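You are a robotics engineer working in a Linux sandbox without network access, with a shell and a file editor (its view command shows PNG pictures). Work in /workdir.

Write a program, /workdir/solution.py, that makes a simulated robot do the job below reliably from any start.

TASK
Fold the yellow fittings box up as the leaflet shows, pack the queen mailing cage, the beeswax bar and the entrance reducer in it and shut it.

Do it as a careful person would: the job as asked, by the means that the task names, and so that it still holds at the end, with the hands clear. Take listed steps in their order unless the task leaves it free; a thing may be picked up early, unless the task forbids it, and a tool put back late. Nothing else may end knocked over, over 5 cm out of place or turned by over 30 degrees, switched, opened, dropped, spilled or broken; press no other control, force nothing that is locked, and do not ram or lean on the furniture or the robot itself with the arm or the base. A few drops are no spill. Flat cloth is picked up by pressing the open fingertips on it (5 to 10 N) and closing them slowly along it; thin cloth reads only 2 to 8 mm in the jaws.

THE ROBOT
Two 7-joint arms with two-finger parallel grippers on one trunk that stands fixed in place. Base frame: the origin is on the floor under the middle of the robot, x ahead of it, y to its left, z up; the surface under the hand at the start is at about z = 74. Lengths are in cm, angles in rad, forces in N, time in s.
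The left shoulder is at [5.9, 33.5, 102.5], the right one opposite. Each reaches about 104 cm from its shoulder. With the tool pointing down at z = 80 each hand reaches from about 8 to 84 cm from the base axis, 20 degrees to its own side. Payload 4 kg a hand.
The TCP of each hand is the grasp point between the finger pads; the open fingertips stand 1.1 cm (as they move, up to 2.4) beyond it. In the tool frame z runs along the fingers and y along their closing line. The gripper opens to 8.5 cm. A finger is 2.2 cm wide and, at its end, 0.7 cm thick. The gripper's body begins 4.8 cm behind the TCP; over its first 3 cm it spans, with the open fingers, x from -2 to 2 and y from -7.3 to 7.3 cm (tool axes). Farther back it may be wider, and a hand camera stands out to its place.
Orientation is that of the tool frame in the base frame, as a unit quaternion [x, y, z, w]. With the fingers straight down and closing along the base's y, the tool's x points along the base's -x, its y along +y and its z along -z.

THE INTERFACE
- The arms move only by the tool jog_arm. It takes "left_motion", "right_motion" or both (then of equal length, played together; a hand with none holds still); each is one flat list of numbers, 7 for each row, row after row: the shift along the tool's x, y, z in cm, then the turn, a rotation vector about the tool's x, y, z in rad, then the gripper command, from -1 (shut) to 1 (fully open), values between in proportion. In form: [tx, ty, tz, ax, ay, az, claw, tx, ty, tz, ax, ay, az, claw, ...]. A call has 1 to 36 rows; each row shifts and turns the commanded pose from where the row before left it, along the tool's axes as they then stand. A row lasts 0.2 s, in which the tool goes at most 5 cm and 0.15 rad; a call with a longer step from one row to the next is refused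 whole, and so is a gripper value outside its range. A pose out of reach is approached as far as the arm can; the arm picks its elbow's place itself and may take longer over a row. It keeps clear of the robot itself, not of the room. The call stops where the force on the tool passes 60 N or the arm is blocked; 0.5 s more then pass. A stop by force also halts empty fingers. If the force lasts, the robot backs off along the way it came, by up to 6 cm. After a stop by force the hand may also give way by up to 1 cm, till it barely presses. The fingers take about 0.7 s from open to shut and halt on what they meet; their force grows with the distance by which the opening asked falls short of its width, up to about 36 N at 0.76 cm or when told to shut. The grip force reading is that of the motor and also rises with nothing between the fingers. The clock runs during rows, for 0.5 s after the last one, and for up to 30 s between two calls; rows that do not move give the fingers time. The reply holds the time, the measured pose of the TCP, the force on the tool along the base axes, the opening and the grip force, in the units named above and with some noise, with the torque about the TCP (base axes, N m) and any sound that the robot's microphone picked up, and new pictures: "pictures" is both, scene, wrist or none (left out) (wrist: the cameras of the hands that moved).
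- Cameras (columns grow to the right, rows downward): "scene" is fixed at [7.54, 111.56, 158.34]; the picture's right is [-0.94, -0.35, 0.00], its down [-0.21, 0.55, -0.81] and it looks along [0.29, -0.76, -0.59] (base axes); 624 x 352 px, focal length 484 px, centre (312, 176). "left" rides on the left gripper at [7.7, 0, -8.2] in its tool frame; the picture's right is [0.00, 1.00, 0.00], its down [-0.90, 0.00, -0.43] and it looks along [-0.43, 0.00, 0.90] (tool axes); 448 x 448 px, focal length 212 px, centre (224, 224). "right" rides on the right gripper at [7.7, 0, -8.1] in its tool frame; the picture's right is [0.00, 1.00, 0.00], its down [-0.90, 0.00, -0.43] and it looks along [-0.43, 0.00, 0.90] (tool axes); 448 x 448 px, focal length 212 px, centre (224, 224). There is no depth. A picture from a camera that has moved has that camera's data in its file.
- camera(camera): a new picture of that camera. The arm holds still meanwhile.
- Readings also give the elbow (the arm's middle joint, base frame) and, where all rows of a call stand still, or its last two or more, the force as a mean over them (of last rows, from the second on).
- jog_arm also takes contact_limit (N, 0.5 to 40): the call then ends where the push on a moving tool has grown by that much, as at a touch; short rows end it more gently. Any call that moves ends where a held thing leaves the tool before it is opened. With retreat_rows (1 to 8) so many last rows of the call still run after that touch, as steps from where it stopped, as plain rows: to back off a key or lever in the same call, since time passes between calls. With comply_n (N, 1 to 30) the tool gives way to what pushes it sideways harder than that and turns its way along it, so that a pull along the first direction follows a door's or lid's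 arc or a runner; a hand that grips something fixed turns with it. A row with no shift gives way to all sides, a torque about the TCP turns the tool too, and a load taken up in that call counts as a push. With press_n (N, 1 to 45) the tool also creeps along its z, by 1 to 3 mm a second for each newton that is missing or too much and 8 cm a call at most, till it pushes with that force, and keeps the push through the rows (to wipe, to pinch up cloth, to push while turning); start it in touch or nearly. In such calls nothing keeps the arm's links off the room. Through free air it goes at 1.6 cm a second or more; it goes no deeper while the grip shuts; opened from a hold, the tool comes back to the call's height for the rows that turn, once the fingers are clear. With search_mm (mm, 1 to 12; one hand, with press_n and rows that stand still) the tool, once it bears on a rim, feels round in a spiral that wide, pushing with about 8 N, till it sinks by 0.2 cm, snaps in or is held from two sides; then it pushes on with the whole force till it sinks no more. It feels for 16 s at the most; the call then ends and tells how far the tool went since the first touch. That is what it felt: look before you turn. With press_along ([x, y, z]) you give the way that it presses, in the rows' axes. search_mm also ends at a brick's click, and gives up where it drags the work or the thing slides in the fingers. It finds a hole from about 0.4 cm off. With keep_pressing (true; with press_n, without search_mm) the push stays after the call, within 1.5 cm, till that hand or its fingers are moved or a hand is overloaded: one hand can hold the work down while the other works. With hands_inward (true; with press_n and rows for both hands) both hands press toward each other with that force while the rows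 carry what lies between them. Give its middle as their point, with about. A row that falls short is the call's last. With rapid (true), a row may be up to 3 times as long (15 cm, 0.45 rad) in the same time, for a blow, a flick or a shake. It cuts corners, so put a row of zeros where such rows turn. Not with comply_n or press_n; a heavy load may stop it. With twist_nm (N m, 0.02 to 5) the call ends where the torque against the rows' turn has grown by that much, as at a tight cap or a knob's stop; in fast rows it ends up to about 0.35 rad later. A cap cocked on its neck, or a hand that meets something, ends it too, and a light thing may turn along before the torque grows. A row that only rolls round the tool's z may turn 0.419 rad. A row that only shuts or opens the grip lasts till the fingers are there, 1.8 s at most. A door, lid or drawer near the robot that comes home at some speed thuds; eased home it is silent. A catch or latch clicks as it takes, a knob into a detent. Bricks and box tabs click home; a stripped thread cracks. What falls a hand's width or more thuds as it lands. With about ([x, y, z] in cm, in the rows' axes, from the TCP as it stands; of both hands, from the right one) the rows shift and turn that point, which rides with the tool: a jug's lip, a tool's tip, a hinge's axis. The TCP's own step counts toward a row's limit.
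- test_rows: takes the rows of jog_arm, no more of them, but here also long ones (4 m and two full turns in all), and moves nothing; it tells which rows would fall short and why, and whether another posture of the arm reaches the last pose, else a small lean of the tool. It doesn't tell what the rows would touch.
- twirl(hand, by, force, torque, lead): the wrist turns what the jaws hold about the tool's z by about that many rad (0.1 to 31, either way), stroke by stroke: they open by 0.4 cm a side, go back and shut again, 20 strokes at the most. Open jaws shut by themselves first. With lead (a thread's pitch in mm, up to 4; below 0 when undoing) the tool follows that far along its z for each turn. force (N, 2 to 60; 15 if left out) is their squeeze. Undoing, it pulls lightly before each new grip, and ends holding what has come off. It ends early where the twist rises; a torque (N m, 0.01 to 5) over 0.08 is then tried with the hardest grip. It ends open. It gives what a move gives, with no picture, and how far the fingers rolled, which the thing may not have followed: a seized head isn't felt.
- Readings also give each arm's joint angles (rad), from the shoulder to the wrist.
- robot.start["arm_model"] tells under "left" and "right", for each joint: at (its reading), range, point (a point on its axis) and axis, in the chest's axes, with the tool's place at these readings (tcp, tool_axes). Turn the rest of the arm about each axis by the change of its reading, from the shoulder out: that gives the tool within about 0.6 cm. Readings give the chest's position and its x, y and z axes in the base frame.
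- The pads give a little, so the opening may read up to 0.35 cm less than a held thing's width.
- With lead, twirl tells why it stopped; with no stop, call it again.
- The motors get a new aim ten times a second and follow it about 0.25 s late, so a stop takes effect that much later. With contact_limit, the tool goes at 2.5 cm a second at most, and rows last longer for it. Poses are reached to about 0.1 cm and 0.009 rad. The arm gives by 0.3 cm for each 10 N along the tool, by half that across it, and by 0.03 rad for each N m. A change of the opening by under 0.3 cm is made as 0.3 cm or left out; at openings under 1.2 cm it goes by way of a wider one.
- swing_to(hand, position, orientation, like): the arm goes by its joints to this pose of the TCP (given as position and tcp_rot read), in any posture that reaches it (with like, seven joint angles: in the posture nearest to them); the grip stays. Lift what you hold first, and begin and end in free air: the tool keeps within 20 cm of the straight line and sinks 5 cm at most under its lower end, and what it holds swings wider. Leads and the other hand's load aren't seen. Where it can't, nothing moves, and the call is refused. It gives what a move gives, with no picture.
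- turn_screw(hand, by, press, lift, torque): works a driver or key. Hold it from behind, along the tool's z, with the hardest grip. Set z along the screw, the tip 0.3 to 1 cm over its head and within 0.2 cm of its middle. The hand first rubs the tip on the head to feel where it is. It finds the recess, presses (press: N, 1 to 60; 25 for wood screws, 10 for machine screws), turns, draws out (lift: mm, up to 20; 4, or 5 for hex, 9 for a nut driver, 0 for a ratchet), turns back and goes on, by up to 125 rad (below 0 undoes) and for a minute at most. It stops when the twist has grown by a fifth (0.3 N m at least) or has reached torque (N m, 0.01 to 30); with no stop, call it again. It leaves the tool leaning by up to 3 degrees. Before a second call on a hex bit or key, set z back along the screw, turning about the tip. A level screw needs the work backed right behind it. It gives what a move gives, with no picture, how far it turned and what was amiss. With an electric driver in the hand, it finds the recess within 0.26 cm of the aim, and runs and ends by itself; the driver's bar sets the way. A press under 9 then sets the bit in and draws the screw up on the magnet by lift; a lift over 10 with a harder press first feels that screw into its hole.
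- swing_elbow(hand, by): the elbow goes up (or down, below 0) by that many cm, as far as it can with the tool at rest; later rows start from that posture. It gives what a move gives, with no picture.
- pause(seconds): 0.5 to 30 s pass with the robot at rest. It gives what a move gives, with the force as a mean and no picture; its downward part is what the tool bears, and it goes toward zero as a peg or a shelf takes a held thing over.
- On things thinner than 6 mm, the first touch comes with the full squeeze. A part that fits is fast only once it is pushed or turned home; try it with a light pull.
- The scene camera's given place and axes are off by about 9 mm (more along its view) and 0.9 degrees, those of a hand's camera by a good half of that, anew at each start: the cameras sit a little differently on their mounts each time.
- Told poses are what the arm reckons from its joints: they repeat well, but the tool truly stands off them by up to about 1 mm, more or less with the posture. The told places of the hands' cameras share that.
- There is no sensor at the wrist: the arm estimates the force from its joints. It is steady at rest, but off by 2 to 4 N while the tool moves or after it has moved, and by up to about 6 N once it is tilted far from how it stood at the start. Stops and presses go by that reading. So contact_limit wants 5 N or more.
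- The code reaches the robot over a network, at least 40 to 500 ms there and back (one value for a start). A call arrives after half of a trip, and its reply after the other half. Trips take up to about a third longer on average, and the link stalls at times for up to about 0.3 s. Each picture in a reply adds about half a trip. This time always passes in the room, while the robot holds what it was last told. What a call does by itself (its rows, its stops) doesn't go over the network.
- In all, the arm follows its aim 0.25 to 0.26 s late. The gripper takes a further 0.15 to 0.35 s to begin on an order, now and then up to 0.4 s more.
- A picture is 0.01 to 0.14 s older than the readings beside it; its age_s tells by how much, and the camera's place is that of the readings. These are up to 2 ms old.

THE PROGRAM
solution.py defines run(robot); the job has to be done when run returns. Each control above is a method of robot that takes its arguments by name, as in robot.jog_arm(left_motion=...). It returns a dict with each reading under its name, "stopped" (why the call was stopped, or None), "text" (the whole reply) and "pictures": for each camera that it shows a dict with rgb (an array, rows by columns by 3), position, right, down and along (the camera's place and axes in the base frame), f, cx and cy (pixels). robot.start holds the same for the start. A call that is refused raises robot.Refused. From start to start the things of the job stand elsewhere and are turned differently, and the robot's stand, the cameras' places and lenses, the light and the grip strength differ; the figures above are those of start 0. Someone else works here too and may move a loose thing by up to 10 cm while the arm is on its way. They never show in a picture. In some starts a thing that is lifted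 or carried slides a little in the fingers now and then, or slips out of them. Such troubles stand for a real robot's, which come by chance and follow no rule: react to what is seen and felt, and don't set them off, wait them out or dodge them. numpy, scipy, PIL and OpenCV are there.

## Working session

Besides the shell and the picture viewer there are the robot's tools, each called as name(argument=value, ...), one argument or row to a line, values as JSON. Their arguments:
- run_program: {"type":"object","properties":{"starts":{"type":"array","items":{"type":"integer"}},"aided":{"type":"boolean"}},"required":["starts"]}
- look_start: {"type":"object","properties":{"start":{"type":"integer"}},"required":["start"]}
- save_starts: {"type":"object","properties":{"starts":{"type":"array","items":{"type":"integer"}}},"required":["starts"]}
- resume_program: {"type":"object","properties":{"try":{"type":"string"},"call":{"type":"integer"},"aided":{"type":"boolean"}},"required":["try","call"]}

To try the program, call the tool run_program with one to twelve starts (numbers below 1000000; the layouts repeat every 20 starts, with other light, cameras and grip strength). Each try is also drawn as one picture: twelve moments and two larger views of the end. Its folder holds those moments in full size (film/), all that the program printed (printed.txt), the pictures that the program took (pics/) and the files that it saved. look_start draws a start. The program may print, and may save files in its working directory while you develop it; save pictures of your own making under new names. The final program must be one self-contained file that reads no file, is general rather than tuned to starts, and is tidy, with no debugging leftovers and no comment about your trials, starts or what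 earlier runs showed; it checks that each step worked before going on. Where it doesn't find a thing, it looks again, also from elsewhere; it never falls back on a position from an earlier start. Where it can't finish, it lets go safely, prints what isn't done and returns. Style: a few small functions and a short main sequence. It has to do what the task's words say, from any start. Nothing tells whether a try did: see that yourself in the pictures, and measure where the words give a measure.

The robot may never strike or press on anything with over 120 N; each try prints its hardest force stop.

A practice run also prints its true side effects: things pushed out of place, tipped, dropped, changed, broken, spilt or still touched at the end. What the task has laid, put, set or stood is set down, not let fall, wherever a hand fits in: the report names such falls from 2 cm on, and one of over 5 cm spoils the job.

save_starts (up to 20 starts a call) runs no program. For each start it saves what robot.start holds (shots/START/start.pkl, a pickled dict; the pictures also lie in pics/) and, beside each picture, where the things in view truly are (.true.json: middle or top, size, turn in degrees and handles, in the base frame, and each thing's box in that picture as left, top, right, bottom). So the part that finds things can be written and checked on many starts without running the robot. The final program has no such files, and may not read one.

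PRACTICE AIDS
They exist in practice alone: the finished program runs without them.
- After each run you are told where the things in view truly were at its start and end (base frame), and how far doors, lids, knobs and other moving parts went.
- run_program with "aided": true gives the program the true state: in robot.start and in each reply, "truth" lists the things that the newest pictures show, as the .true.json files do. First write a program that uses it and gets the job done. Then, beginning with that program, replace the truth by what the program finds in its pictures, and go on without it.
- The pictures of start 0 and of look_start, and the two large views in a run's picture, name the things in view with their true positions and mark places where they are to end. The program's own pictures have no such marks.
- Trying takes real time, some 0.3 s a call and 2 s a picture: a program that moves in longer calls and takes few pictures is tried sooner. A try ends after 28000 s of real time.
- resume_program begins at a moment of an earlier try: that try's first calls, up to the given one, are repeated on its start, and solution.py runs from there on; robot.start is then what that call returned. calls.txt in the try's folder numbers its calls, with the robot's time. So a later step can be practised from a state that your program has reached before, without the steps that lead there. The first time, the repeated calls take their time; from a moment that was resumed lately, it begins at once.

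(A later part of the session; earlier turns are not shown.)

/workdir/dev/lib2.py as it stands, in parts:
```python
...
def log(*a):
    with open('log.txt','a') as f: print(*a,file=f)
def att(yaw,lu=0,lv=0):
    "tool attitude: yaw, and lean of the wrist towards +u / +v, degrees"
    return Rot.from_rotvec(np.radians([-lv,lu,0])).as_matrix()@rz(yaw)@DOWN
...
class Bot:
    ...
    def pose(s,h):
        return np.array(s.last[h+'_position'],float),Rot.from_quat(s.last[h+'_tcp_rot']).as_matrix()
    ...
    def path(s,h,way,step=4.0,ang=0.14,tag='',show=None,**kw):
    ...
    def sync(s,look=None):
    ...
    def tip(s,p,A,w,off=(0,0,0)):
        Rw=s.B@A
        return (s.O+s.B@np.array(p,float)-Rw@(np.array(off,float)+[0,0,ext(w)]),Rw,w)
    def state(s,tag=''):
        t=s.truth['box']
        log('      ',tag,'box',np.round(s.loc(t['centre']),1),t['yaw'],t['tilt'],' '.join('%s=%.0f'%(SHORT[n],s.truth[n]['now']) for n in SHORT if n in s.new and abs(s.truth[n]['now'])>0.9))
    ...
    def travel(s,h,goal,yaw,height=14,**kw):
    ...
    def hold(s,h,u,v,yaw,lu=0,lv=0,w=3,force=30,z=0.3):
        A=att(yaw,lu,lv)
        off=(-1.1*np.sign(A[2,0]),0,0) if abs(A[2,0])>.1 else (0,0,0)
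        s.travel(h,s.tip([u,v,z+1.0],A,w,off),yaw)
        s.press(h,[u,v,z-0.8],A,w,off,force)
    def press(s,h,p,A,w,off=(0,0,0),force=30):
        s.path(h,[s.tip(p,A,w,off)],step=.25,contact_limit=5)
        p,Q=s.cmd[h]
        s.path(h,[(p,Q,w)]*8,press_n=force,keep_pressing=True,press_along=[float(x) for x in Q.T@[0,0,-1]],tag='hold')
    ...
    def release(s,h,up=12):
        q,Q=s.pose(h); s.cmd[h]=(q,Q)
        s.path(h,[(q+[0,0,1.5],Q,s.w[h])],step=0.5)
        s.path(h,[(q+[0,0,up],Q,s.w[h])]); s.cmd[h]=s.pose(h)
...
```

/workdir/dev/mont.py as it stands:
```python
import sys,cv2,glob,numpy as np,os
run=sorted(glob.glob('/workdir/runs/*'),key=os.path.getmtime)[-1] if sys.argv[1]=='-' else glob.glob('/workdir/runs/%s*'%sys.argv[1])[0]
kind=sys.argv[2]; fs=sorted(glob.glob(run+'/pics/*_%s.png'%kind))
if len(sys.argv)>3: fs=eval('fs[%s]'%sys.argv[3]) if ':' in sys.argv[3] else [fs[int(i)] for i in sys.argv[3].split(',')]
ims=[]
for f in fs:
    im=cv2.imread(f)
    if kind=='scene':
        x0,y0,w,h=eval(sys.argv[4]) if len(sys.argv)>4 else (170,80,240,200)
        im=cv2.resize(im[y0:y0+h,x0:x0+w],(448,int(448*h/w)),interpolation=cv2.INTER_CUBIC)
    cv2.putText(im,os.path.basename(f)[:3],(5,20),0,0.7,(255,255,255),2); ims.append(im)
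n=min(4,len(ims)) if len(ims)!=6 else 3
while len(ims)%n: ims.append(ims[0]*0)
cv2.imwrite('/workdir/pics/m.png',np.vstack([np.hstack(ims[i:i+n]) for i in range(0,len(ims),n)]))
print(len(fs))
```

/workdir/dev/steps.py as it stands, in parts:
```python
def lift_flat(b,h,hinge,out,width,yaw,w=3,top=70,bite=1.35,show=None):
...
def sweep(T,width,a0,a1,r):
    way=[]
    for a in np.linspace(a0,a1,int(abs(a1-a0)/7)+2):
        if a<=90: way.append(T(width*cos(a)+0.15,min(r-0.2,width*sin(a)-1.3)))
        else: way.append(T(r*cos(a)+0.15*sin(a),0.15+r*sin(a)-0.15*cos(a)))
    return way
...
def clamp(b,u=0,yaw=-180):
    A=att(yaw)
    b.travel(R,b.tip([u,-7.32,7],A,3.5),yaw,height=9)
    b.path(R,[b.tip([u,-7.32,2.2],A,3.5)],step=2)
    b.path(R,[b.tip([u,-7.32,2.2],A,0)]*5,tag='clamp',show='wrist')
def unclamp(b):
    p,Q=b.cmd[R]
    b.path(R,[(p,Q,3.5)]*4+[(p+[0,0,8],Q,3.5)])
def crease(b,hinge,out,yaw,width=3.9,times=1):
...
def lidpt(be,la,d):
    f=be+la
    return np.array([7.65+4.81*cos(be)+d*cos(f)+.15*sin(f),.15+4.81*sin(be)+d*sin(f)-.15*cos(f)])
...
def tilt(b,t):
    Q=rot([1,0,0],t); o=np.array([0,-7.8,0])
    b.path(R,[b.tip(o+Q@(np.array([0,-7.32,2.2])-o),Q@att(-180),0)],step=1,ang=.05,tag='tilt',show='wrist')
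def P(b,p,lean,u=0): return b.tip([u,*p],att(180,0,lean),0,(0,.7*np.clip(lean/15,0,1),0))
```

View /workdir/pics/m.png

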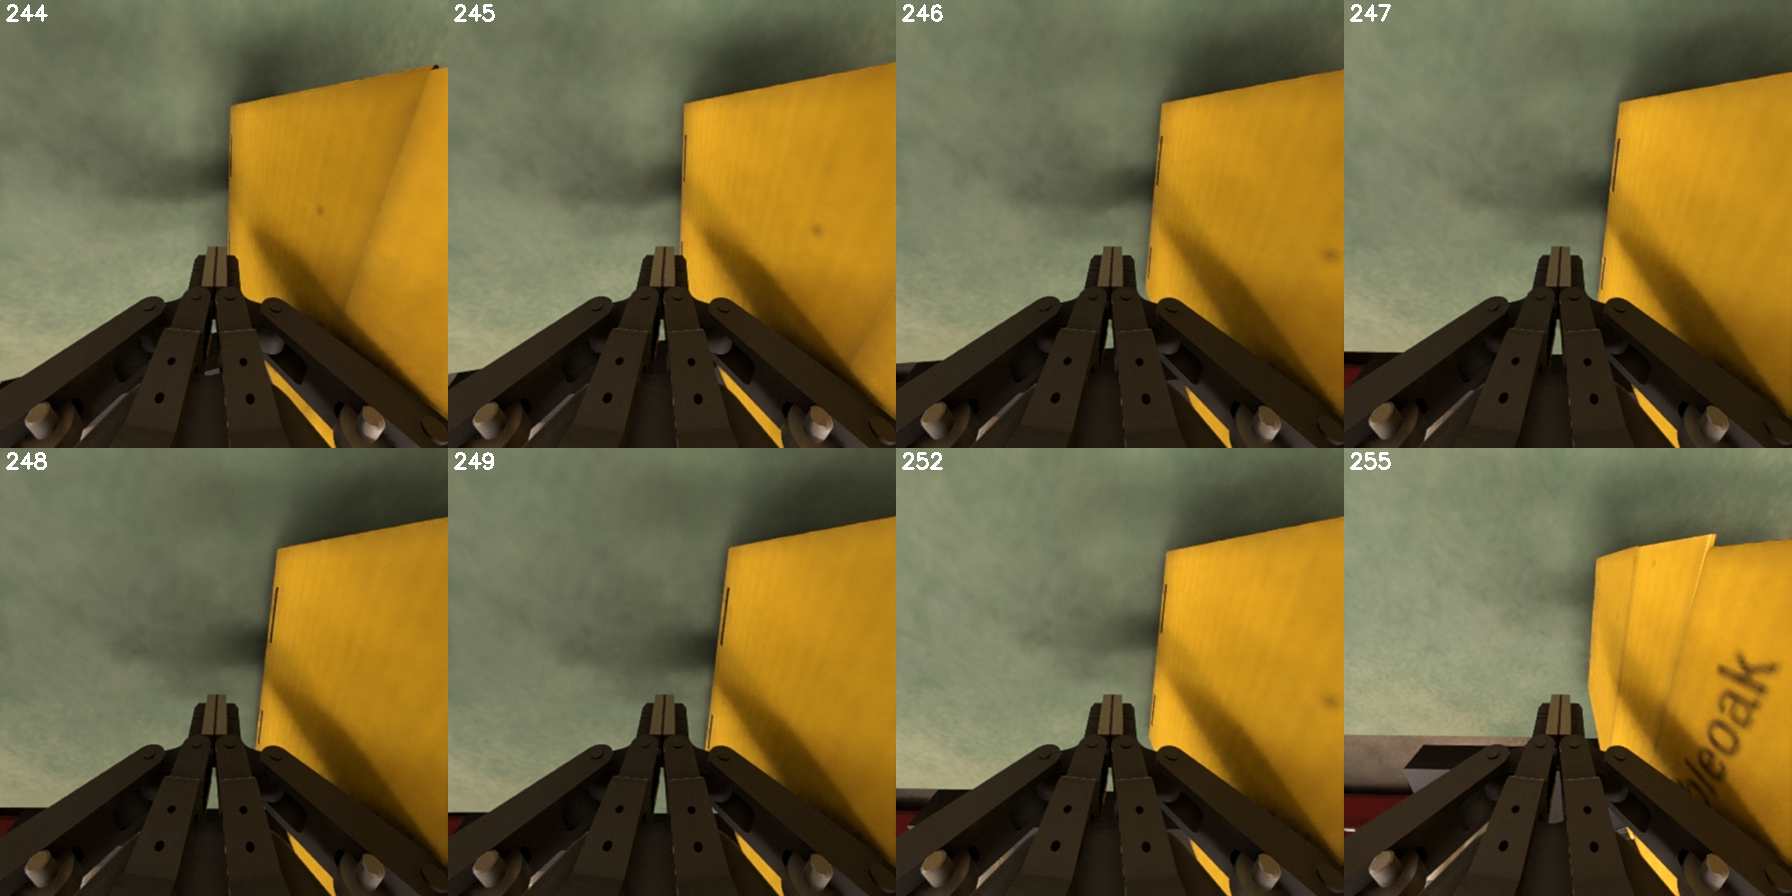

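```bash
cd /workdir; cat >> dev/steps.py <<'E'
def ledge(b,lean=30,w=5,v=-8.2,force=15):
    A=att(-270,0,-lean); off=(-1.1*np.sign(A[2,0]),0,0)
    b.travel(R,b.tip([0,v,6.0],A,w,off),-270,height=10)
    b.press(R,[0,v,4.0],A,w,off,force)
E
dev/mk <<'E'
def run(robot):
    b=Bot(robot); b.sync(L); b.state(); b.w[R]=0
    b.path(L,[P(b,lidpt(70,8,10),50),P(b,lidpt(55,8,11),50),P(b,lidpt(40,5,11.5),50)],step=2,tag='back',show='wrist')
    unclamp(b); b.sync(R); b.state()
    ledge(b); b.sync(R); b.state(); log('MARK',b.n)
    for be,la,d,lean in ((75,8,11,50),(90,10,9,45),(90,30,9,35),(90,50,9,25),(90,65,9,15),(90,73,9,10),(90,80,9,5)):
        b.path(L,[P(b,lidpt(be,la,d),lean)]*3,step=1,tag='%d,%d'%(be,la),show='both')
    q,Q=b.pose(R); b.cmd[R]=(q,Q); b.path(R,[(q-Q[:,2]*8,Q,5)],step=1,show='wrist')
    for be,la,d,lean in ((90,86,9,0),(90,91,9,0),(90,95,9,0)):
        b.path(L,[P(b,lidpt(be,la,d),lean)]*3,step=1,tag='%d,%d'%(be,la),show='both')
    b.release(L,3); b.sync(R); b.state()
    b.release(L,10); robot.pause(seconds=5); b.sync(R); b.state()
E
```

```text
(no output)
```

resume_program(
  try="030_start4",
  call=186,
  aided=true,
)

```text
start 4: the program ran to its end; ended at 450 s after 27 calls; force stops 0; side effects: none; picture: runs/033_start4/film.png
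truly, at the start (base frame, cm): yellow fittings box middle [47.4, 15.6, 74.1], turned -6.0 degrees; queen mailing cage middle [33.2, -6.2, 75.0], turned -26.0 degrees; yellow fittings box inside top [47.5, 15.8, 74.3], turned -6.0 degrees; beeswax bar middle [46.7, -16.1, 74.9], turned -89.0 degrees; entrance reducer middle [60.6, -15.0, 74.9], turned -58.0 degrees; yellow fittings box back wall middle [48.4, 25.6, 74.1], turned to -0.0 degrees (shut 90.0, open 0.0); yellow fittings box right back ear middle [59.4, 24.5, 74.1], turned to 0.0 degrees (shut 90.0, open 0.0); yellow fittings box lid middle [49.4, 35.1, 74.1], turned to 0.0 degrees (shut 90.0, open 0.0); yellow fittings box right lid wing middle [59.4, 34.5, 74.1], turned to 0.0 degrees (shut 90.0, open 0.0); fittings box leaflet middle [75.2, 34.6, 87.3], turned -77.0 degrees; yellow fittings box right side middle [58.5, 14.5, 74.1], turned to 0.0 degrees (shut 90.0, open 0.0); yellow fittings box left back ear middle [37.4, 26.7, 74.1], turned to 0.0 degrees (shut 90.0, open 0.0); yellow fittings box left lid wing middle [39.4, 36.4, 74.1], turned to 0.0 degrees (shut 90.0, open 0.0); yellow fittings box lid flap middle [50.3, 44.2, 74.1], turned to 0.0 degrees (shut 90.0, open 0.0); yellow fittings box inner wall middle [45.9, 0.2, 74.1], turned to 0.0 degrees (shut 90.0, open 0.0); yellow fittings box left side middle [36.4, 16.7, 74.1], turned to 0.0 degrees (shut 90.0, open 0.0)
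truly, at the end (base frame, cm): yellow fittings box middle [43.5, 16.2, 74.1], turned 1.0 degrees; queen mailing cage middle [33.2, -6.2, 75.0], turned -26.0 degrees; yellow fittings box inside top [43.5, 16.3, 74.3], turned 1.0 degrees; beeswax bar middle [46.7, -16.1, 74.9], turned -89.0 degrees; entrance reducer middle [60.6, -15.0, 74.9], turned -58.0 degrees; yellow fittings box lid flap middle [43.4, 21.8, 91.1], turned to 96.5 degrees (shut 90.0, open 0.0); yellow fittings box wall top middle [43.5, 8.8, 79.0], turned to 86.4 degrees (shut 90.0, open 0.0); yellow fittings box front wall middle [43.5, 8.5, 76.6], turned to 89.4 degrees (shut 90.0, open 0.0); yellow fittings box inner wall middle [43.5, 9.2, 76.6], turned to 92.7 degrees (shut 90.0, open 0.0); yellow fittings box lid middle [43.4, 25.3, 84.8], turned to 52.7 degrees (shut 90.0, open 0.0); yellow fittings box right front ear middle [49.3, 8.9, 76.6], turned to 89.6 degrees (shut 90.0, open 0.0); yellow fittings box right lid wing middle [51.5, 23.5, 84.7], turned to 91.2 degrees (shut 90.0, open 0.0); yellow fittings box right side middle [52.1, 16.3, 76.6], turned to 89.5 degrees (shut 90.0, open 0.0); yellow fittings box left side middle [34.8, 16.1, 76.6], turned to 89.5 degrees (shut 90.0, open 0.0); yellow fittings box left back ear middle [37.4, 23.6, 76.6], turned to 86.6 degrees (shut 90.0, open 0.0); yellow fittings box right back ear middle [49.4, 23.7, 76.6], turned to 86.6 degrees (shut 90.0, open 0.0)
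truly, parts that move: yellow fittings box back wall turns from 90 (shut) to 0 (open) degrees: -0 at the start, -0 to 90.5 on the way, 85.2 at the end; yellow fittings box right back ear turns from 90 (shut) to 0 (open) degrees: 0 at the start, 0 to 90.1 on the way, 86.6 at the end; yellow fittings box lid turns from 90 (shut) to 0 (open) degrees: 0 at the start, 0 to 92.4 on the way, 52.7 at the end; yellow fittings box right lid wing turns from 90 (shut) to 0 (open) degrees: 0 at the start, 0 to 91.3 on the way, 91.2 at the end; yellow fittings box right side turns from 90 (shut) to 0 (open) degrees: 0 at the start, 0 to 89.5 on the way, 89.5 at the end; yellow fittings box left back ear turns from 90 (shut) to 0 (open) degrees: 0 at the start, 0 to 90.1 on the way, 86.6 at the end; yellow fittings box left lid wing turns from 90 (shut) to 0 (open) degrees: 0 at the start, 0 to 91.6 on the way, 91.4 at the end; yellow fittings box lid flap turns from 90 (shut) to 0 (open) degrees: 0 at the start, 0 to 114.2 on the way, 96.5 at the end
```

```bash
cd /workdir; dev/l; tail -1 $(ls -dt runs/* | head -1)/calls.txt; python3 dev/mont.py - left -8:
```

```text
  sync [43.36 16.26 74.  ] 0.3 4
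        box [0.  0.  0.2] 0.0 0 fS=89 fFE=90 nBE=90 FW=90 WT=88 IW=92 BW=90 LID=18 FL=96 nW=92 fW=91
1 back l tip [ 0.06 19.9  10.7 ] err [ 0.06 -0.12 -0.03] 0.002 F [-2.4  3.5 -0.9] w 0.0  elb [ 17.  69. 122.]
        box [0.  0.  0.2] 0.0 0 nS=89 fS=89 fFE=90 FW=90 WT=88 IW=92 BW=42 LID=5 FL=96 nW=92 fW=91
  sync [43.36 16.26 74.  ] 0.4 5
        box [0.  0.  0.1] 0.0 0 nS=89 fS=89 nBE=86 FW=89 WT=86 IW=93 BW=42 LID=5 FL=96 nW=92 fW=91
5 hold r tip [ 0.1  -7.14  5.33] err [ 0.07  0.01 -0.06] 0.013 F [-0.3 -1.4 14. ] w 5.07  elb [ 20.  -1. 126.]
  sync [43.36 16.28 74.  ] 0.5 5
        box [0.  0.  0.1] 0.0 0 nS=89 fS=89 fBE=86 FW=89 WT=86 IW=93 BW=42 LID=5 FL=96 nW=92 fW=91
MARK 5
6 75,8 l tip [-0.05 10.79 15.06] err [-0.04 -0.05 -0.1 ] 0.003 F [-1.4  4.8 -1.6] w 0.0  elb [ 19.  65. 126.]
        box [0.  0.  0.2] 0.0 0 nS=89 fS=89 nBE=88 fBE=88 FW=90 WT=86 BW=74 LID=9 FL=96 nW=92 fW=91
7 90,10 l tip [ 0.03  6.65 13.29] err [ 0.04 -0.08 -0.06] 0.004 F [-0.8  5.1 -0.5] w 0.0  elb [ 22.  62. 128.]
        box [0.  0.  0.2] 0.0 0 nS=89 fS=89 nBE=90 fBE=90 FW=90 WT=86 BW=89 LID=10 FL=96 nW=92 fW=91
8 90,30 l tip [ 0.04  3.76 12.36] err [ 0.04 -0.1  -0.07] 0.004 F [-1.8  5.1 -1. ] w 0.0  elb [ 24.  55. 133.]
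        box [0.  0.  0.2] 0.0 1 nS=89 fS=89 nBE=90 fBE=90 FW=90 WT=86 BW=90 LID=29 FL=96 nW=92 fW=91
9 90,50 l tip [ 0.02  1.45 10.5 ] err [ 0.02 -0.04 -0.06] 0.002 F [-2.4  5.9 -0.1] w 0.0  elb [ 26.  47. 136.]
        box [0.  0.  0.2] 0.0 0 nS=89 fS=89 nBE=90 fBE=90 FW=90 WT=86 BW=90 LID=49 FL=96 nW=92 fW=91
10 90,65 l tip [0.03 0.14 8.64] err [ 0.03 -0.1  -0.08] 0.003 F [-1.6  3.   1. ] w 0.0  elb [ 28.  40. 138.]
        box [0.  0.  0.1] 0.0 0 nS=89 fS=89 nBE=90 fBE=90 FW=90 WT=86 BW=90 LID=65 FL=96 nW=92 fW=91
11 90,73 l tip [-0.01 -0.48  7.56] err [-0.   -0.03 -0.1 ] 0.003 F [-0.2  2.6  0.7] w 0.0  elb [ 29.  36. 138.]
        box [0.  0.  0.1] 0.0 0 nS=89 fS=89 nBE=90 fBE=90 FW=90 WT=86 BW=90 LID=73 FL=107 nW=92 fW=91
12 90,80 l tip [ 0.08 -0.98  6.6 ] err [ 0.07 -0.02 -0.05] 0.002 F [-2.2  3.4  3.1] w 0.0  elb [ 29.  33. 138.]
        box [0.  0.  0.1] 0.0 0 nS=89 fS=89 fFE=90 nBE=90 fBE=90 FW=89 WT=86 BW=90 LID=80 FL=114 nW=92 fW=91
        box [0.  0.  0.1] 0.0 0 nS=89 fS=89 fFE=90 fBE=90 FW=89 WT=86 IW=93 BW=90 LID=80 FL=97 nW=92 fW=91
15 90,86 l tip [ 0.12 -1.36  5.68] err [ 0.1  -0.03 -0.06] 0.009 F [0.  2.7 0.4] w 0.0  elb [ 30.  30. 137.]
        box [ 0.  -0.2  0.1] 1.0 0 nS=89 fS=89 fFE=90 fBE=90 FW=89 WT=86 IW=93 BW=90 LID=86 FL=97 nW=92 fW=91
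16 90,91 l tip [ 0.09 -1.42  4.9 ] err [ 0.09 -0.07 -0.05] 0.003 F [-2.4  1.1  1.4] w 0.0  elb [ 30.  29. 137.]
        box [ 0.  -0.1  0.1] 1.0 0 nS=89 fS=89 fFE=90 fBE=90 FW=89 WT=86 IW=93 BW=90 LID=91 FL=96 nW=92 fW=91
17 90,95 l tip [ 0.11 -1.44  4.63] err [ 0.1  -0.11  0.3 ] 0.005 F [-3.7  1.6  9.5] w 0.0  elb [ 30.  29. 137.]
        box [ 0.1 -0.1  0.1] 1.0 0 nS=90 fS=90 fFE=90 FW=89 WT=86 IW=93 BW=90 LID=92 FL=100 nW=92 fW=91
  sync [43.46 16.2  74.  ] 0.5 5
        box [ 0.  -0.   0.1] 1.0 0 nS=90 fS=90 fFE=90 FW=89 WT=86 IW=93 BW=86 LID=81 FL=97 nW=92 fW=91
  sync [43.46 16.19 74.  ] 0.6 4
        box [0.  0.  0.1] 1.0 0 nS=90 fS=90 fFE=90 nBE=87 fBE=87 FW=89 WT=86 IW=93 LID=53 FL=96 fW=91
213 450.0 s camera
8
```

View /workdir/pics/m.png

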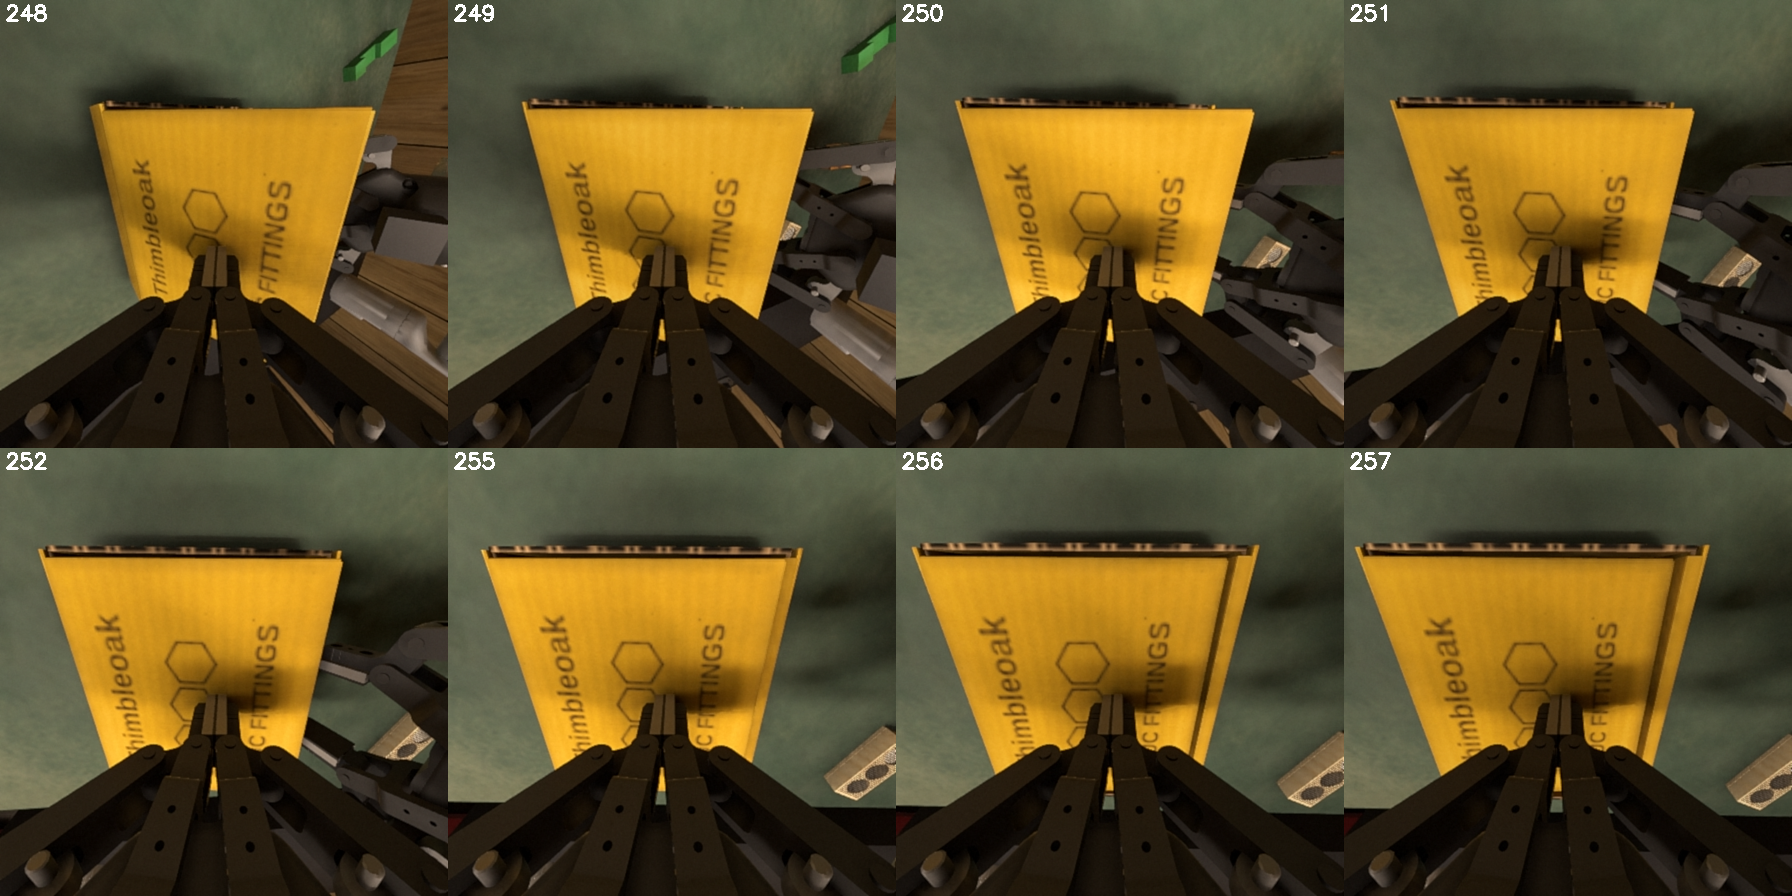

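```bash
cd /workdir; tail -12 runs/033_start4/calls.txt | tr '\n' ';'; dev/mk <<'E'
def run(robot):
    b=Bot(robot); b.sync(R); b.state()
    b.path(L,[P(b,(-1.4,5.2),0),P(b,(-5.3,5.2),0)],step=1,tag='front',show='both')
    for f in (10,25):
        p,Q=b.cmd[L]
        r=b.path(L,[(p,Q,0)]*8,press_n=f,keep_pressing=True,tag='press',show='both')
    for k in range(2): robot.pause(seconds=30)
    b.release(L,2); b.sync(R); b.state()
    b.release(L,14); b.sync(R); b.state(); b.sync(L); b.state(); robot.pause(seconds=20); b.sync('scene'); b.state()
E
```

```text
202 432.3 s jog_arm;203 435.6 s jog_arm;204 437.0 s jog_arm;205 438.3 s jog_arm;206 439.6 s jog_arm;207 441.0 s jog_arm;208 441.8 s jog_arm;209 441.9 s camera;210 443.1 s jog_arm;211 444.3 s jog_arm;212 449.9 s pause;213 450.0 s camera;
```

resume_program(
  try="033_start4",
  call=205,
  aided=true,
)

```text
start 4: the program ran to its end; ended at 532 s after 15 calls; force stops 0; side effects: none; picture: runs/034_start4/film.png
truly, at the start (base frame, cm): yellow fittings box middle [47.4, 15.6, 74.1], turned -6.0 degrees; queen mailing cage middle [33.2, -6.2, 75.0], turned -26.0 degrees; yellow fittings box inside top [47.5, 15.8, 74.3], turned -6.0 degrees; beeswax bar middle [46.7, -16.1, 74.9], turned -89.0 degrees; entrance reducer middle [60.6, -15.0, 74.9], turned -58.0 degrees; yellow fittings box back wall middle [48.4, 25.6, 74.1], turned to -0.0 degrees (shut 90.0, open 0.0); yellow fittings box right back ear middle [59.4, 24.5, 74.1], turned to 0.0 degrees (shut 90.0, open 0.0); yellow fittings box lid middle [49.4, 35.1, 74.1], turned to 0.0 degrees (shut 90.0, open 0.0); yellow fittings box right lid wing middle [59.4, 34.5, 74.1], turned to 0.0 degrees (shut 90.0, open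 0.0); fittings box leaflet middle [75.2, 34.6, 87.3], turned -77.0 degrees; yellow fittings box right side middle [58.5, 14.5, 74.1], turned to 0.0 degrees (shut 90.0, open 0.0); yellow fittings box left back ear middle [37.4, 26.7, 74.1], turned to 0.0 degrees (shut 90.0, open 0.0); yellow fittings box left lid wing middle [39.4, 36.4, 74.1], turned to 0.0 degrees (shut 90.0, open 0.0); yellow fittings box lid flap middle [50.3, 44.2, 74.1], turned to 0.0 degrees (shut 90.0, open 0.0); yellow fittings box inner wall middle [45.9, 0.2, 74.1], turned to 0.0 degrees (shut 90.0, open 0.0); yellow fittings box left side middle [36.4, 16.7, 74.1], turned to 0.0 degrees (shut 90.0, open 0.0)
truly, at the end (base frame, cm): yellow fittings box middle [43.6, 16.0, 74.1], turned 0.0 degrees; queen mailing cage middle [33.2, -6.2, 75.0], turned -26.0 degrees; yellow fittings box inside top [43.6, 16.2, 74.3], turned 0.0 degrees; beeswax bar middle [46.7, -16.1, 74.9], turned -89.0 degrees; entrance reducer middle [60.6, -15.0, 74.9], turned -58.0 degrees; yellow fittings box wall top middle [43.7, 8.7, 79.0], turned to 86.3 degrees (shut 90.0, open 0.0); yellow fittings box lid flap middle [43.6, 21.0, 90.9], turned to 96.5 degrees (shut 90.0, open 0.0); yellow fittings box front wall middle [43.7, 8.3, 76.6], turned to 89.4 degrees (shut 90.0, open 0.0); yellow fittings box inner wall middle [43.7, 9.0, 76.6], turned to 92.8 degrees (shut 90.0, open 0.0); yellow fittings box lid middle [43.5, 24.7, 84.7], turned to 55.4 degrees (shut 90.0, open 0.0); yellow fittings box left lid wing middle [35.4, 22.8, 84.5], turned to 90.7 degrees (shut 90.0, open 0.0); yellow fittings box right lid wing middle [51.7, 23.0, 84.5], turned to 90.6 degrees (shut 90.0, open 0.0); yellow fittings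 box left side middle [34.9, 15.9, 76.6], turned to 89.6 degrees (shut 90.0, open 0.0); yellow fittings box right side middle [52.3, 16.1, 76.6], turned to 89.6 degrees (shut 90.0, open 0.0); yellow fittings box left back ear middle [37.6, 23.4, 76.6], turned to 86.7 degrees (shut 90.0, open 0.0); yellow fittings box right back ear middle [49.5, 23.5, 76.6], turned to 86.7 degrees (shut 90.0, open 0.0)
truly, parts that move: yellow fittings box back wall turns from 90 (shut) to 0 (open) degrees: -0 at the start, -0 to 90.6 on the way, 50.6 at the end; yellow fittings box right back ear turns from 90 (shut) to 0 (open) degrees: 0 at the start, 0 to 90.1 on the way, 86.7 at the end; yellow fittings box lid turns from 90 (shut) to 0 (open) degrees: 0 at the start, 0 to 92.7 on the way, 55.4 at the end; yellow fittings box right lid wing turns from 90 (shut) to 0 (open) degrees: 0 at the start, 0 to 91.3 on the way, 90.6 at the end; yellow fittings box right side turns from 90 (shut) to 0 (open) degrees: 0 at the start, 0 to 89.6 on the way, 89.6 at the end; yellow fittings box left back ear turns from 90 (shut) to 0 (open) degrees: 0 at the start, 0 to 90.1 on the way, 86.7 at the end; yellow fittings box left lid wing turns from 90 (shut) to 0 (open) degrees: 0 at the start, 0 to 90.7 on the way, 90.7 at the end; yellow fittings box lid flap turns from 90 (shut) to 0 (open) degrees: 0 at the start, 0 to 114.2 on the way, 96.5 at the end
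```

```bash
cd /workdir; dev/l
```

```text
  sync [43.44 16.18 74.  ] 0.5 5
        box [-0.   0.   0.1] 1.0 0 nS=89 fS=89 fFE=90 fBE=90 FW=89 WT=86 IW=93 BW=90 LID=91 FL=96 fW=91
1 front l tip [-0.01 -5.33  5.22] err [-0.01 -0.03  0.02] 0.003 F [-3.1  1.  -1.8] w 0.0  elb [ 30.  27. 136.]
        box [-0.  -0.1  0.1] 1.0 0 nS=89 fS=89 fFE=90 fBE=90 FW=89 WT=86 IW=93 BW=90 LID=89 FL=96 fW=91
2 press l tip [ 0.02 -5.34  4.49] err [ 0.02 -0.03 -0.71] 0.002 F [-4.5  2.1  8.9] w 0.0  elb [ 31.  27. 136.]
        box [ 0.1 -0.1  0.1] 1.0 0 nS=90 fS=90 fFE=90 fBE=90 FW=89 WT=86 IW=93 BW=90 LID=92 FL=97 fW=91
3 press l tip [ 0.02 -5.34  4.45] err [-0.   -0.01 -0.04] 0.002 F [-8.4  4.8 25.6] w 0.0  elb [ 31.  27. 136.]
        box [ 0.1 -0.1  0.1] 1.0 0 nS=90 fS=90 fFE=90 fBE=90 FW=89 WT=86 IW=93 BW=91 LID=92 FL=97 fW=91
  sync [43.64 16.   74.  ] 0.5 5
        box [-0.   0.   0.1] 0.0 0 nS=90 fS=90 fFE=90 fBE=90 FW=89 WT=86 IW=93 BW=89 LID=90 FL=96 fW=91
  sync [43.63 15.99 74.  ] 0.6 4
        box [-0.   0.   0.1] 0.0 0 nS=90 fS=90 fFE=90 nBE=87 fBE=87 FW=89 WT=86 IW=93 LID=55 FL=96 fW=91
  sync [43.63 15.99 74.  ] 0.6 4
        box [-0.   0.   0.1] 0.0 0 nS=90 fS=90 nBE=87 fBE=87 FW=89 WT=86 IW=93 LID=55 FL=96 nW=91 fW=91
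  sync [43.63 15.99 74.  ] 0.6 4
        box [-0.   0.   0.1] 0.0 0 nS=90 fS=90 nBE=87 fBE=87 FW=89 WT=86 IW=93 LID=55 FL=96 nW=91 fW=91
```

```bash
cd /workdir; cat >> dev/steps.py <<'E'
def close(b):
    b.travel(L,P(b,(31,1.6),50),180,height=14,tag='behind')
    tilt(b,11)
    b.path(L,[P(b,(24.5,1.6),50)],step=2,tag='under',show='wrist')
    tilt(b,0)
    b.path(L,[P(b,lidpt(t,8,12.3),50) for t in range(10,61,10)]+[P(b,lidpt(75,8,11),50),P(b,lidpt(88,8,10),50)],step=2,tag='up',show='wrist')
    b.path(L,[P(b,lidpt(70,8,10),50),P(b,lidpt(55,8,11),50),P(b,lidpt(40,5,11.5),50)],step=2,tag='back',show='wrist')
    unclamp(b); b.sync(R)
    ledge(b); log('MARK',b.n)
    b.path(L,[P(b,lidpt(be,la,d),lean) for be,la,d,lean in ((60,8,11,50),(75,8,11,50),(90,10,9,45),(90,20,9,40),(90,30,9,35))],step=2,tag='30',show='wrist')
    for be,la,d,lean in ((90,50,9,25),(90,65,9,15),(90,73,9,10),(90,80,9,5)):
        b.path(L,[P(b,lidpt(be,la,d),lean)]*3,step=1,tag='%d,%d'%(be,la),show='wrist')
    q,Q=b.pose(R); b.cmd[R]=(q,Q); b.path(R,[(q-Q[:,2]*8,Q,5)],step=1,show='wrist')
    for be,la,d,lean in ((90,86,9,0),(90,91,9,0),(90,95,9,0)):
        b.path(L,[P(b,lidpt(be,la,d),lean)]*3,step=1,tag='%d,%d'%(be,la),show='wrist')
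    b.release(L,3); b.sync(R); b.state()
    b.release(L,12); b.r.pause(seconds=5); b.sync('scene'); b.state()
E
dev/mk <<'E'
def run(robot):
    b=Bot(robot); b.sync(R); b.state(); b.w[R]=0
    close(b)
E
```

```text
(no output)
```

resume_program(
  try="027_start4",
  call=187,
  aided=true,
)

```text
start 4: the program ran to its end; ended at 460 s after 29 calls; force stops 0; side effects: kit box flap is still touched; picture: runs/035_start4/film.png
truly, at the start (base frame, cm): yellow fittings box middle [47.4, 15.6, 74.1], turned -6.0 degrees; queen mailing cage middle [33.2, -6.2, 75.0], turned -26.0 degrees; yellow fittings box inside top [47.5, 15.8, 74.3], turned -6.0 degrees; beeswax bar middle [46.7, -16.1, 74.9], turned -89.0 degrees; entrance reducer middle [60.6, -15.0, 74.9], turned -58.0 degrees; yellow fittings box back wall middle [48.4, 25.6, 74.1], turned to -0.0 degrees (shut 90.0, open 0.0); yellow fittings box right back ear middle [59.4, 24.5, 74.1], turned to 0.0 degrees (shut 90.0, open 0.0); yellow fittings box lid middle [49.4, 35.1, 74.1], turned to 0.0 degrees (shut 90.0, open 0.0); yellow fittings box right lid wing middle [59.4, 34.5, 74.1], turned to 0.0 degrees (shut 90.0, open 0.0); fittings box leaflet middle [75.2, 34.6, 87.3], turned -77.0 degrees; yellow fittings box right side middle [58.5, 14.5, 74.1], turned to 0.0 degrees (shut 90.0, open 0.0); yellow fittings box left back ear middle [37.4, 26.7, 74.1], turned to 0.0 degrees (shut 90.0, open 0.0); yellow fittings box left lid wing middle [39.4, 36.4, 74.1], turned to 0.0 degrees (shut 90.0, open 0.0); yellow fittings box lid flap middle [50.3, 44.2, 74.1], turned to 0.0 degrees (shut 90.0, open 0.0); yellow fittings box inner wall middle [45.9, 0.2, 74.1],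 turned to 0.0 degrees (shut 90.0, open 0.0); yellow fittings box left side middle [36.4, 16.7, 74.1], turned to 0.0 degrees (shut 90.0, open 0.0)
truly, at the end (base frame, cm): yellow fittings box middle [43.3, 16.0, 74.1], turned 0.0 degrees; queen mailing cage middle [33.2, -6.2, 75.0], turned -26.0 degrees; yellow fittings box inside top [43.3, 16.2, 74.3], turned 0.0 degrees; beeswax bar middle [46.7, -16.1, 74.9], turned -89.0 degrees; entrance reducer middle [60.6, -15.0, 74.9], turned -58.0 degrees; yellow fittings box lid flap middle [43.3, 16.2, 91.8], turned to 4.7 degrees (shut 90.0, open 0.0); yellow fittings box wall top middle [43.3, 8.7, 79.0], turned to 86.4 degrees (shut 90.0, open 0.0); yellow fittings box front wall middle [43.3, 8.3, 76.6], turned to 89.4 degrees (shut 90.0, open 0.0); yellow fittings box inner wall middle [43.3, 9.1, 76.6], turned to 92.7 degrees (shut 90.0, open 0.0); yellow fittings box lid middle [43.3, 21.5, 84.4], turned to 58.6 degrees (shut 90.0, open 0.0); yellow fittings box right front ear middle [49.1, 8.7, 76.6], turned to 89.6 degrees (shut 90.0, open 0.0); yellow fittings box right lid wing middle [51.5, 19.8, 83.6], turned to 91.1 degrees (shut 90.0, open 0.0); yellow fittings box right side middle [52.0, 16.0, 76.6], turned to 89.3 degrees (shut 90.0, open 0.0); yellow fittings box left side middle [34.6, 16.0, 76.6], turned to 89.3 degrees (shut 90.0, open 0.0); yellow fittings box back wall middle [43.3, 24.7, 76.4], turned to 66.4 degrees (shut 90.0, open 0.0); yellow fittings box right back ear middle [49.3, 23.5, 76.6], turned to 87.8 degrees (shut 90.0, open 0.0)
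truly, parts that move: yellow fittings box back wall turns from 90 (shut) to 0 (open) degrees: -0 at the start, -0 to 90.6 on the way, 66.4 at the end; yellow fittings box right back ear turns from 90 (shut) to 0 (open) degrees: 0 at the start, 0 to 90.1 on the way, 87.8 at the end; yellow fittings box lid turns from 90 (shut) to 0 (open) degrees: 0 at the start, 0 to 89.4 on the way, 58.6 at the end; yellow fittings box right lid wing turns from 90 (shut) to 0 (open) degrees: 0 at the start, 0 to 91.3 on the way, 91.1 at the end; yellow fittings box right side turns from 90 (shut) to 0 (open) degrees: 0 at the start, 0 to 89.4 on the way, 89.3 at the end; yellow fittings box left back ear turns from 90 (shut) to 0 (open) degrees: 0 at the start, 0 to 90.5 on the way, 89.6 at the end; yellow fittings box left lid wing turns from 90 (shut) to 0 (open) degrees: 0 at the start, 0 to 91.6 on the way, 91.3 at the end; yellow fittings box lid flap turns from 90 (shut) to 0 (open) degrees: 0 at the start, -33.3 to 97 on the way, 4.7 at the end
```

```bash
cd /workdir; dev/l | sed 's/nS=.*IW=9.//'
```

```text
  sync [43.34 16.34 74.  ] 0.4 5
        box [-0.  -0.   0.2] 0.0 0  BW=5 FL=87 nW=92
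1 behind l tip [ 0.07 31.49  1.08] err [0.07 0.04 0.02] 0.002 F [-1.2  3.1  0.2] w 0.0  elb [ 19.  70. 116.]
2 tilt r tip [-0.02 -7.77  2.27] err [-0.03 -0.01  0.04] 0.008 F [ 0.6 -0.6 -0.3] w 0.97  elb [ 17.   0. 126.]
        box [-0.  -0.1  1.5] 0.0 10  LID=1 FL=87 fW=91
3 under l tip [ 0.09 24.94  1.07] err [ 0.09 -0.01  0.02] 0.004 F [-1.1  4.3 -2. ] w 0.0  elb [ 20.  70. 118.]
        box [-0.  -0.1  1.5] 0.0 10  LID=1 FL=87 nW=92 fW=91
4 tilt r tip [ 0.   -7.31  2.24] err [-0.    0.01  0.06] 0.004 F [ 1.3 -0.7  3.5] w 0.97  elb [ 15.   3. 122.]
        box [-0.   0.1  0.1] 0.0 0  LID=4 FL=87 nW=92 fW=91
5 up l tip [-0.01  7.38 14.33] err [-0.    0.01 -0.05] 0.002 F [-1.1  6.  -0.4] w 0.0  elb [ 22.  61. 129.]
        box [-0.   0.1  0.2] 0.0 0  BW=84 LID=13 FL=87 nW=92 fW=91
6 back l tip [ 0.02 20.   10.68] err [ 0.02 -0.03 -0.05] 0.002 F [-0.4  1.4 -0.9] w 0.0  elb [ 19.  66. 126.]
        box [-0.   0.1  0.2] 0.0 0  BW=42 LID=5 FL=87 nW=92 fW=91
  sync [43.26 16.34 74.  ] 0.4 5
10 hold r tip [ 0.07 -7.13  5.37] err [ 0.05  0.1  -0.06] 0.010 F [-0.7 -3.8 15.1] w 5.11  elb [ 19.  -1. 127.]
MARK 10
11 30 l tip [ 0.01  3.83 12.44] err [ 0.   -0.04  0.02] 0.006 F [-1.4  4.   1.3] w 0.0  elb [ 24.  51. 136.]
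        box [ 0.  -0.1  0.2] 0.0 0  BW=90 LID=28 FL=87 nW=92 fW=91
12 90,50 l tip [-0.01  1.48 10.6 ] err [-0.01 -0.    0.03] 0.004 F [-2.   5.3  0.1] w 0.0  elb [ 26.  44. 138.]
        box [ 0.  -0.1  0.2] 0.0 0 fS=89 nBE=90 fBE=90 FW=90 WT=86 IW=93 BW=90 LID=48 FL=87 nW=92 fW=91
13 90,65 l tip [0.01 0.33 8.79] err [0.01 0.09 0.07] 0.005 F [-2.8  4.8  2. ] w 0.0  elb [ 27.  37. 139.]
        box [ 0.  -0.1  0.1] 0.0 0  BW=90 LID=63 FL=86 nW=92 fW=91
14 90,73 l tip [0.05 0.25 8.66] err [0.04 0.67 1.01] 0.013 F [-9.4 18.9 23.4] w 0.0  elb [ 26.  34. 139.]
        box [ 0.  -0.1  0.1] 0.0 0  BW=91 LID=64 FL=83 nW=92 fW=91
15 90,80 l tip [0.06 0.1  8.39] err [0.05 1.02 1.74] 0.020 F [-11.6  26.2  38.4] w 0.0  elb [ 26.  31. 139.]
        box [ 0.  -0.1  0.1] 0.0 0  BW=91 LID=65 FL=77 nW=92 fW=91
        box [ 0.  -0.   0.1] 0.0 0 nS=89 fS=89 nBE=90 fBE=90 FW=89 WT=86 BW=90 LID=80 FL=-1 nW=91 fW=91
18 90,86 l tip [ 0.08 -1.34  5.91] err [ 0.06 -0.02  0.17] 0.006 F [-1.6  2.7 -0.3] w 0.0  elb [ 28.  27. 138.]
        box [ 0.  -0.2  0.1] 0.0 0 nS=89 fS=89 fFE=90 fBE=90 FW=89 WT=86 BW=90 LID=85 FL=-1 nW=91 fW=91
19 90,91 l tip [ 0.08 -1.38  5.29] err [ 0.06 -0.04  0.34] 0.008 F [-2.6  2.6  5.5] w 0.0  elb [ 28.  27. 138.]
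        box [ 0.  -0.2  0.1] 0.0 0 nS=89 fS=89 fFE=90 fBE=90 FW=89 WT=86 BW=90 LID=88 FL=-2 nW=91 fW=91
20 90,95 l tip [ 0.09 -1.34  5.17] err [ 0.07 -0.02  0.84] 0.009 F [-5.4  3.4 15.9] w 0.0  elb [ 29.  27. 138.]
        box [ 0.  -0.2  0.1] 0.0 0  BW=90 LID=89 FL=-33 nW=91 fW=91
  sync [43.28 16.12 74.  ] 0.0 5
        box [ 0.  -0.   0.1] 0.0 0  BW=87 LID=79 FL=-3 nW=91 fW=91
  sync [43.28 16.02 74.  ] 0.0 5
        box [ 0.  -0.   0.1] 0.0 0  BW=66 LID=59 FL=5 nW=91 fW=91
```

```bash
cd /workdir; cat >> dev/steps.py <<'E'
def crease2(b,hinge,out,yaw,top,width=3.9):
    T=lift_flat(b,L,hinge,out,width,yaw,bite=1.2)
    b.sync()
    b.path(L,[T(width+1.5,0.7)])
    b.path(L,sweep(T,width,25,top,3.1),tag='over',show='wrist')
    b.path(L,sweep(T,width,top,50,3.1)+[T(3.5,3),T(3.5,8)],show='wrist')
E
dev/mk <<'E'
def run(robot):
    b=Bot(robot); b.sync(R); b.state(); b.w[R]=0
    b.travel(L,b.tip([0,32,12],att(270),3),270)
    p,Q=b.cmd[R]; b.path(R,[(p+[-5,0,0],Q,0)],step=1); unclamp(b); b.sync(L)
    b.hold(R,-3,16.5,-90,0,-30,w=4.5); b.sync(R)
    crease(b,(0,26.75),(0,1),270,times=2); log('MARK',b.n)
    crease2(b,(8.2,20.3),(1,0),180,125)
    b.travel(L,b.tip([0,32,12],att(0),3),0)
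    b.release(R,3); b.hold(R,3,16.5,-90,0,-30,w=4.5); b.sync(R)
    crease2(b,(-8.2,20.3),(-1,0),0,125)
    b.travel(L,b.tip([0,36,12],att(180),3),180)
    b.release(R,6); b.travel(R,b.tip([0,-7.32,9],att(-180),3.5),-180); b.sync(R)
    clamp(b); b.sync(L); log('MARK',b.n)
    close(b)
E
```

```text
(no output)
```

resume_program(
  try="025_start4",
  call=99,
  aided=true,
)

```text
start 4: the program ran to its end; ended at 386 s after 84 calls; force stops 0; side effects: none; picture: runs/036_start4/film.png
truly, at the start (base frame, cm): yellow fittings box middle [47.4, 15.6, 74.1], turned -6.0 degrees; queen mailing cage middle [33.2, -6.2, 75.0], turned -26.0 degrees; yellow fittings box inside top [47.5, 15.8, 74.3], turned -6.0 degrees; beeswax bar middle [46.7, -16.1, 74.9], turned -89.0 degrees; entrance reducer middle [60.6, -15.0, 74.9], turned -58.0 degrees; yellow fittings box back wall middle [48.4, 25.6, 74.1], turned to -0.0 degrees (shut 90.0, open 0.0); yellow fittings box right back ear middle [59.4, 24.5, 74.1], turned to 0.0 degrees (shut 90.0, open 0.0); yellow fittings box lid middle [49.4, 35.1, 74.1], turned to 0.0 degrees (shut 90.0, open 0.0); yellow fittings box right lid wing middle [59.4, 34.5, 74.1], turned to 0.0 degrees (shut 90.0, open 0.0); fittings box leaflet middle [75.2, 34.6, 87.3], turned -77.0 degrees; yellow fittings box right side middle [58.5, 14.5, 74.1], turned to 0.0 degrees (shut 90.0, open 0.0); yellow fittings box left back ear middle [37.4, 26.7, 74.1], turned to 0.0 degrees (shut 90.0, open 0.0); yellow fittings box left lid wing middle [39.4, 36.4, 74.1], turned to 0.0 degrees (shut 90.0, open 0.0); yellow fittings box lid flap middle [50.3, 44.2, 74.1], turned to 0.0 degrees (shut 90.0, open 0.0);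 yellow fittings box inner wall middle [45.9, 0.2, 74.1], turned to 0.0 degrees (shut 90.0, open 0.0); yellow fittings box left side middle [36.4, 16.7, 74.1], turned to 0.0 degrees (shut 90.0, open 0.0)
truly, at the end (base frame, cm): yellow fittings box middle [43.2, 15.4, 74.1], turned -1.0 degrees; queen mailing cage middle [33.2, -6.2, 75.0], turned -26.0 degrees; yellow fittings box inside top [43.2, 15.6, 74.3], turned -1.0 degrees; beeswax bar middle [46.7, -16.1, 74.9], turned -89.0 degrees; entrance reducer middle [60.6, -15.0, 74.9], turned -58.0 degrees; yellow fittings box lid flap middle [43.3, 21.8, 91.3], turned to 96.3 degrees (shut 90.0, open 0.0); yellow fittings box wall top middle [43.1, 8.1, 79.0], turned to 87.7 degrees (shut 90.0, open 0.0); yellow fittings box front wall middle [43.1, 7.7, 76.6], turned to 89.4 degrees (shut 90.0, open 0.0); yellow fittings box inner wall middle [43.1, 8.4, 76.6], turned to 91.5 degrees (shut 90.0, open 0.0); yellow fittings box right front ear middle [48.9, 8.0, 76.6], turned to 89.6 degrees (shut 90.0, open 0.0); yellow fittings box lid middle [43.4, 24.9, 84.9], turned to 50.3 degrees (shut 90.0, open 0.0); yellow fittings box right lid wing middle [53.4, 24.6, 85.1], turned to 4.0 degrees (shut 90.0, open 0.0); yellow fittings box left lid wing middle [33.3, 24.9, 85.1], turned to 3.7 degrees (shut 90.0, open 0.0); yellow fittings box right side middle [51.9, 15.3, 76.6], turned to 89.1 degrees (shut 90.0, open 0.0); yellow fittings box left side middle [34.5, 15.5, 76.6], turned to 89.1 degrees (shut 90.0, open 0.0); yellow fittings box right back ear middle [49.3, 22.8, 76.6], turned to 86.2 degrees (shut 90.0, open 0.0)
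truly, parts that move: yellow fittings box back wall turns from 90 (shut) to 0 (open) degrees: -0 at the start, -1.2 to 91.2 on the way, 82.9 at the end; yellow fittings box right back ear turns from 90 (shut) to 0 (open) degrees: 0 at the start, -33.5 to 163.7 on the way, 86.2 at the end; yellow fittings box lid turns from 90 (shut) to 0 (open) degrees: 0 at the start, -0.3 to 89.5 on the way, 50.3 at the end; yellow fittings box right lid wing turns from 90 (shut) to 0 (open) degrees: 0 at the start, -18.4 to 121.6 on the way, 4 at the end; yellow fittings box right side turns from 90 (shut) to 0 (open) degrees: 0 at the start, 0 to 89.6 on the way, 89.1 at the end; yellow fittings box left back ear turns from 90 (shut) to 0 (open) degrees: 0 at the start, -34.2 to 163.3 on the way, 94.2 at the end; yellow fittings box left lid wing turns from 90 (shut) to 0 (open) degrees: 0 at the start, -18.4 to 119.6 on the way, 3.7 at the end; yellow fittings box lid flap turns from 90 (shut) to 0 (open) degrees: 0 at the start, 0 to 172 on the way, 96.3 at the end
```

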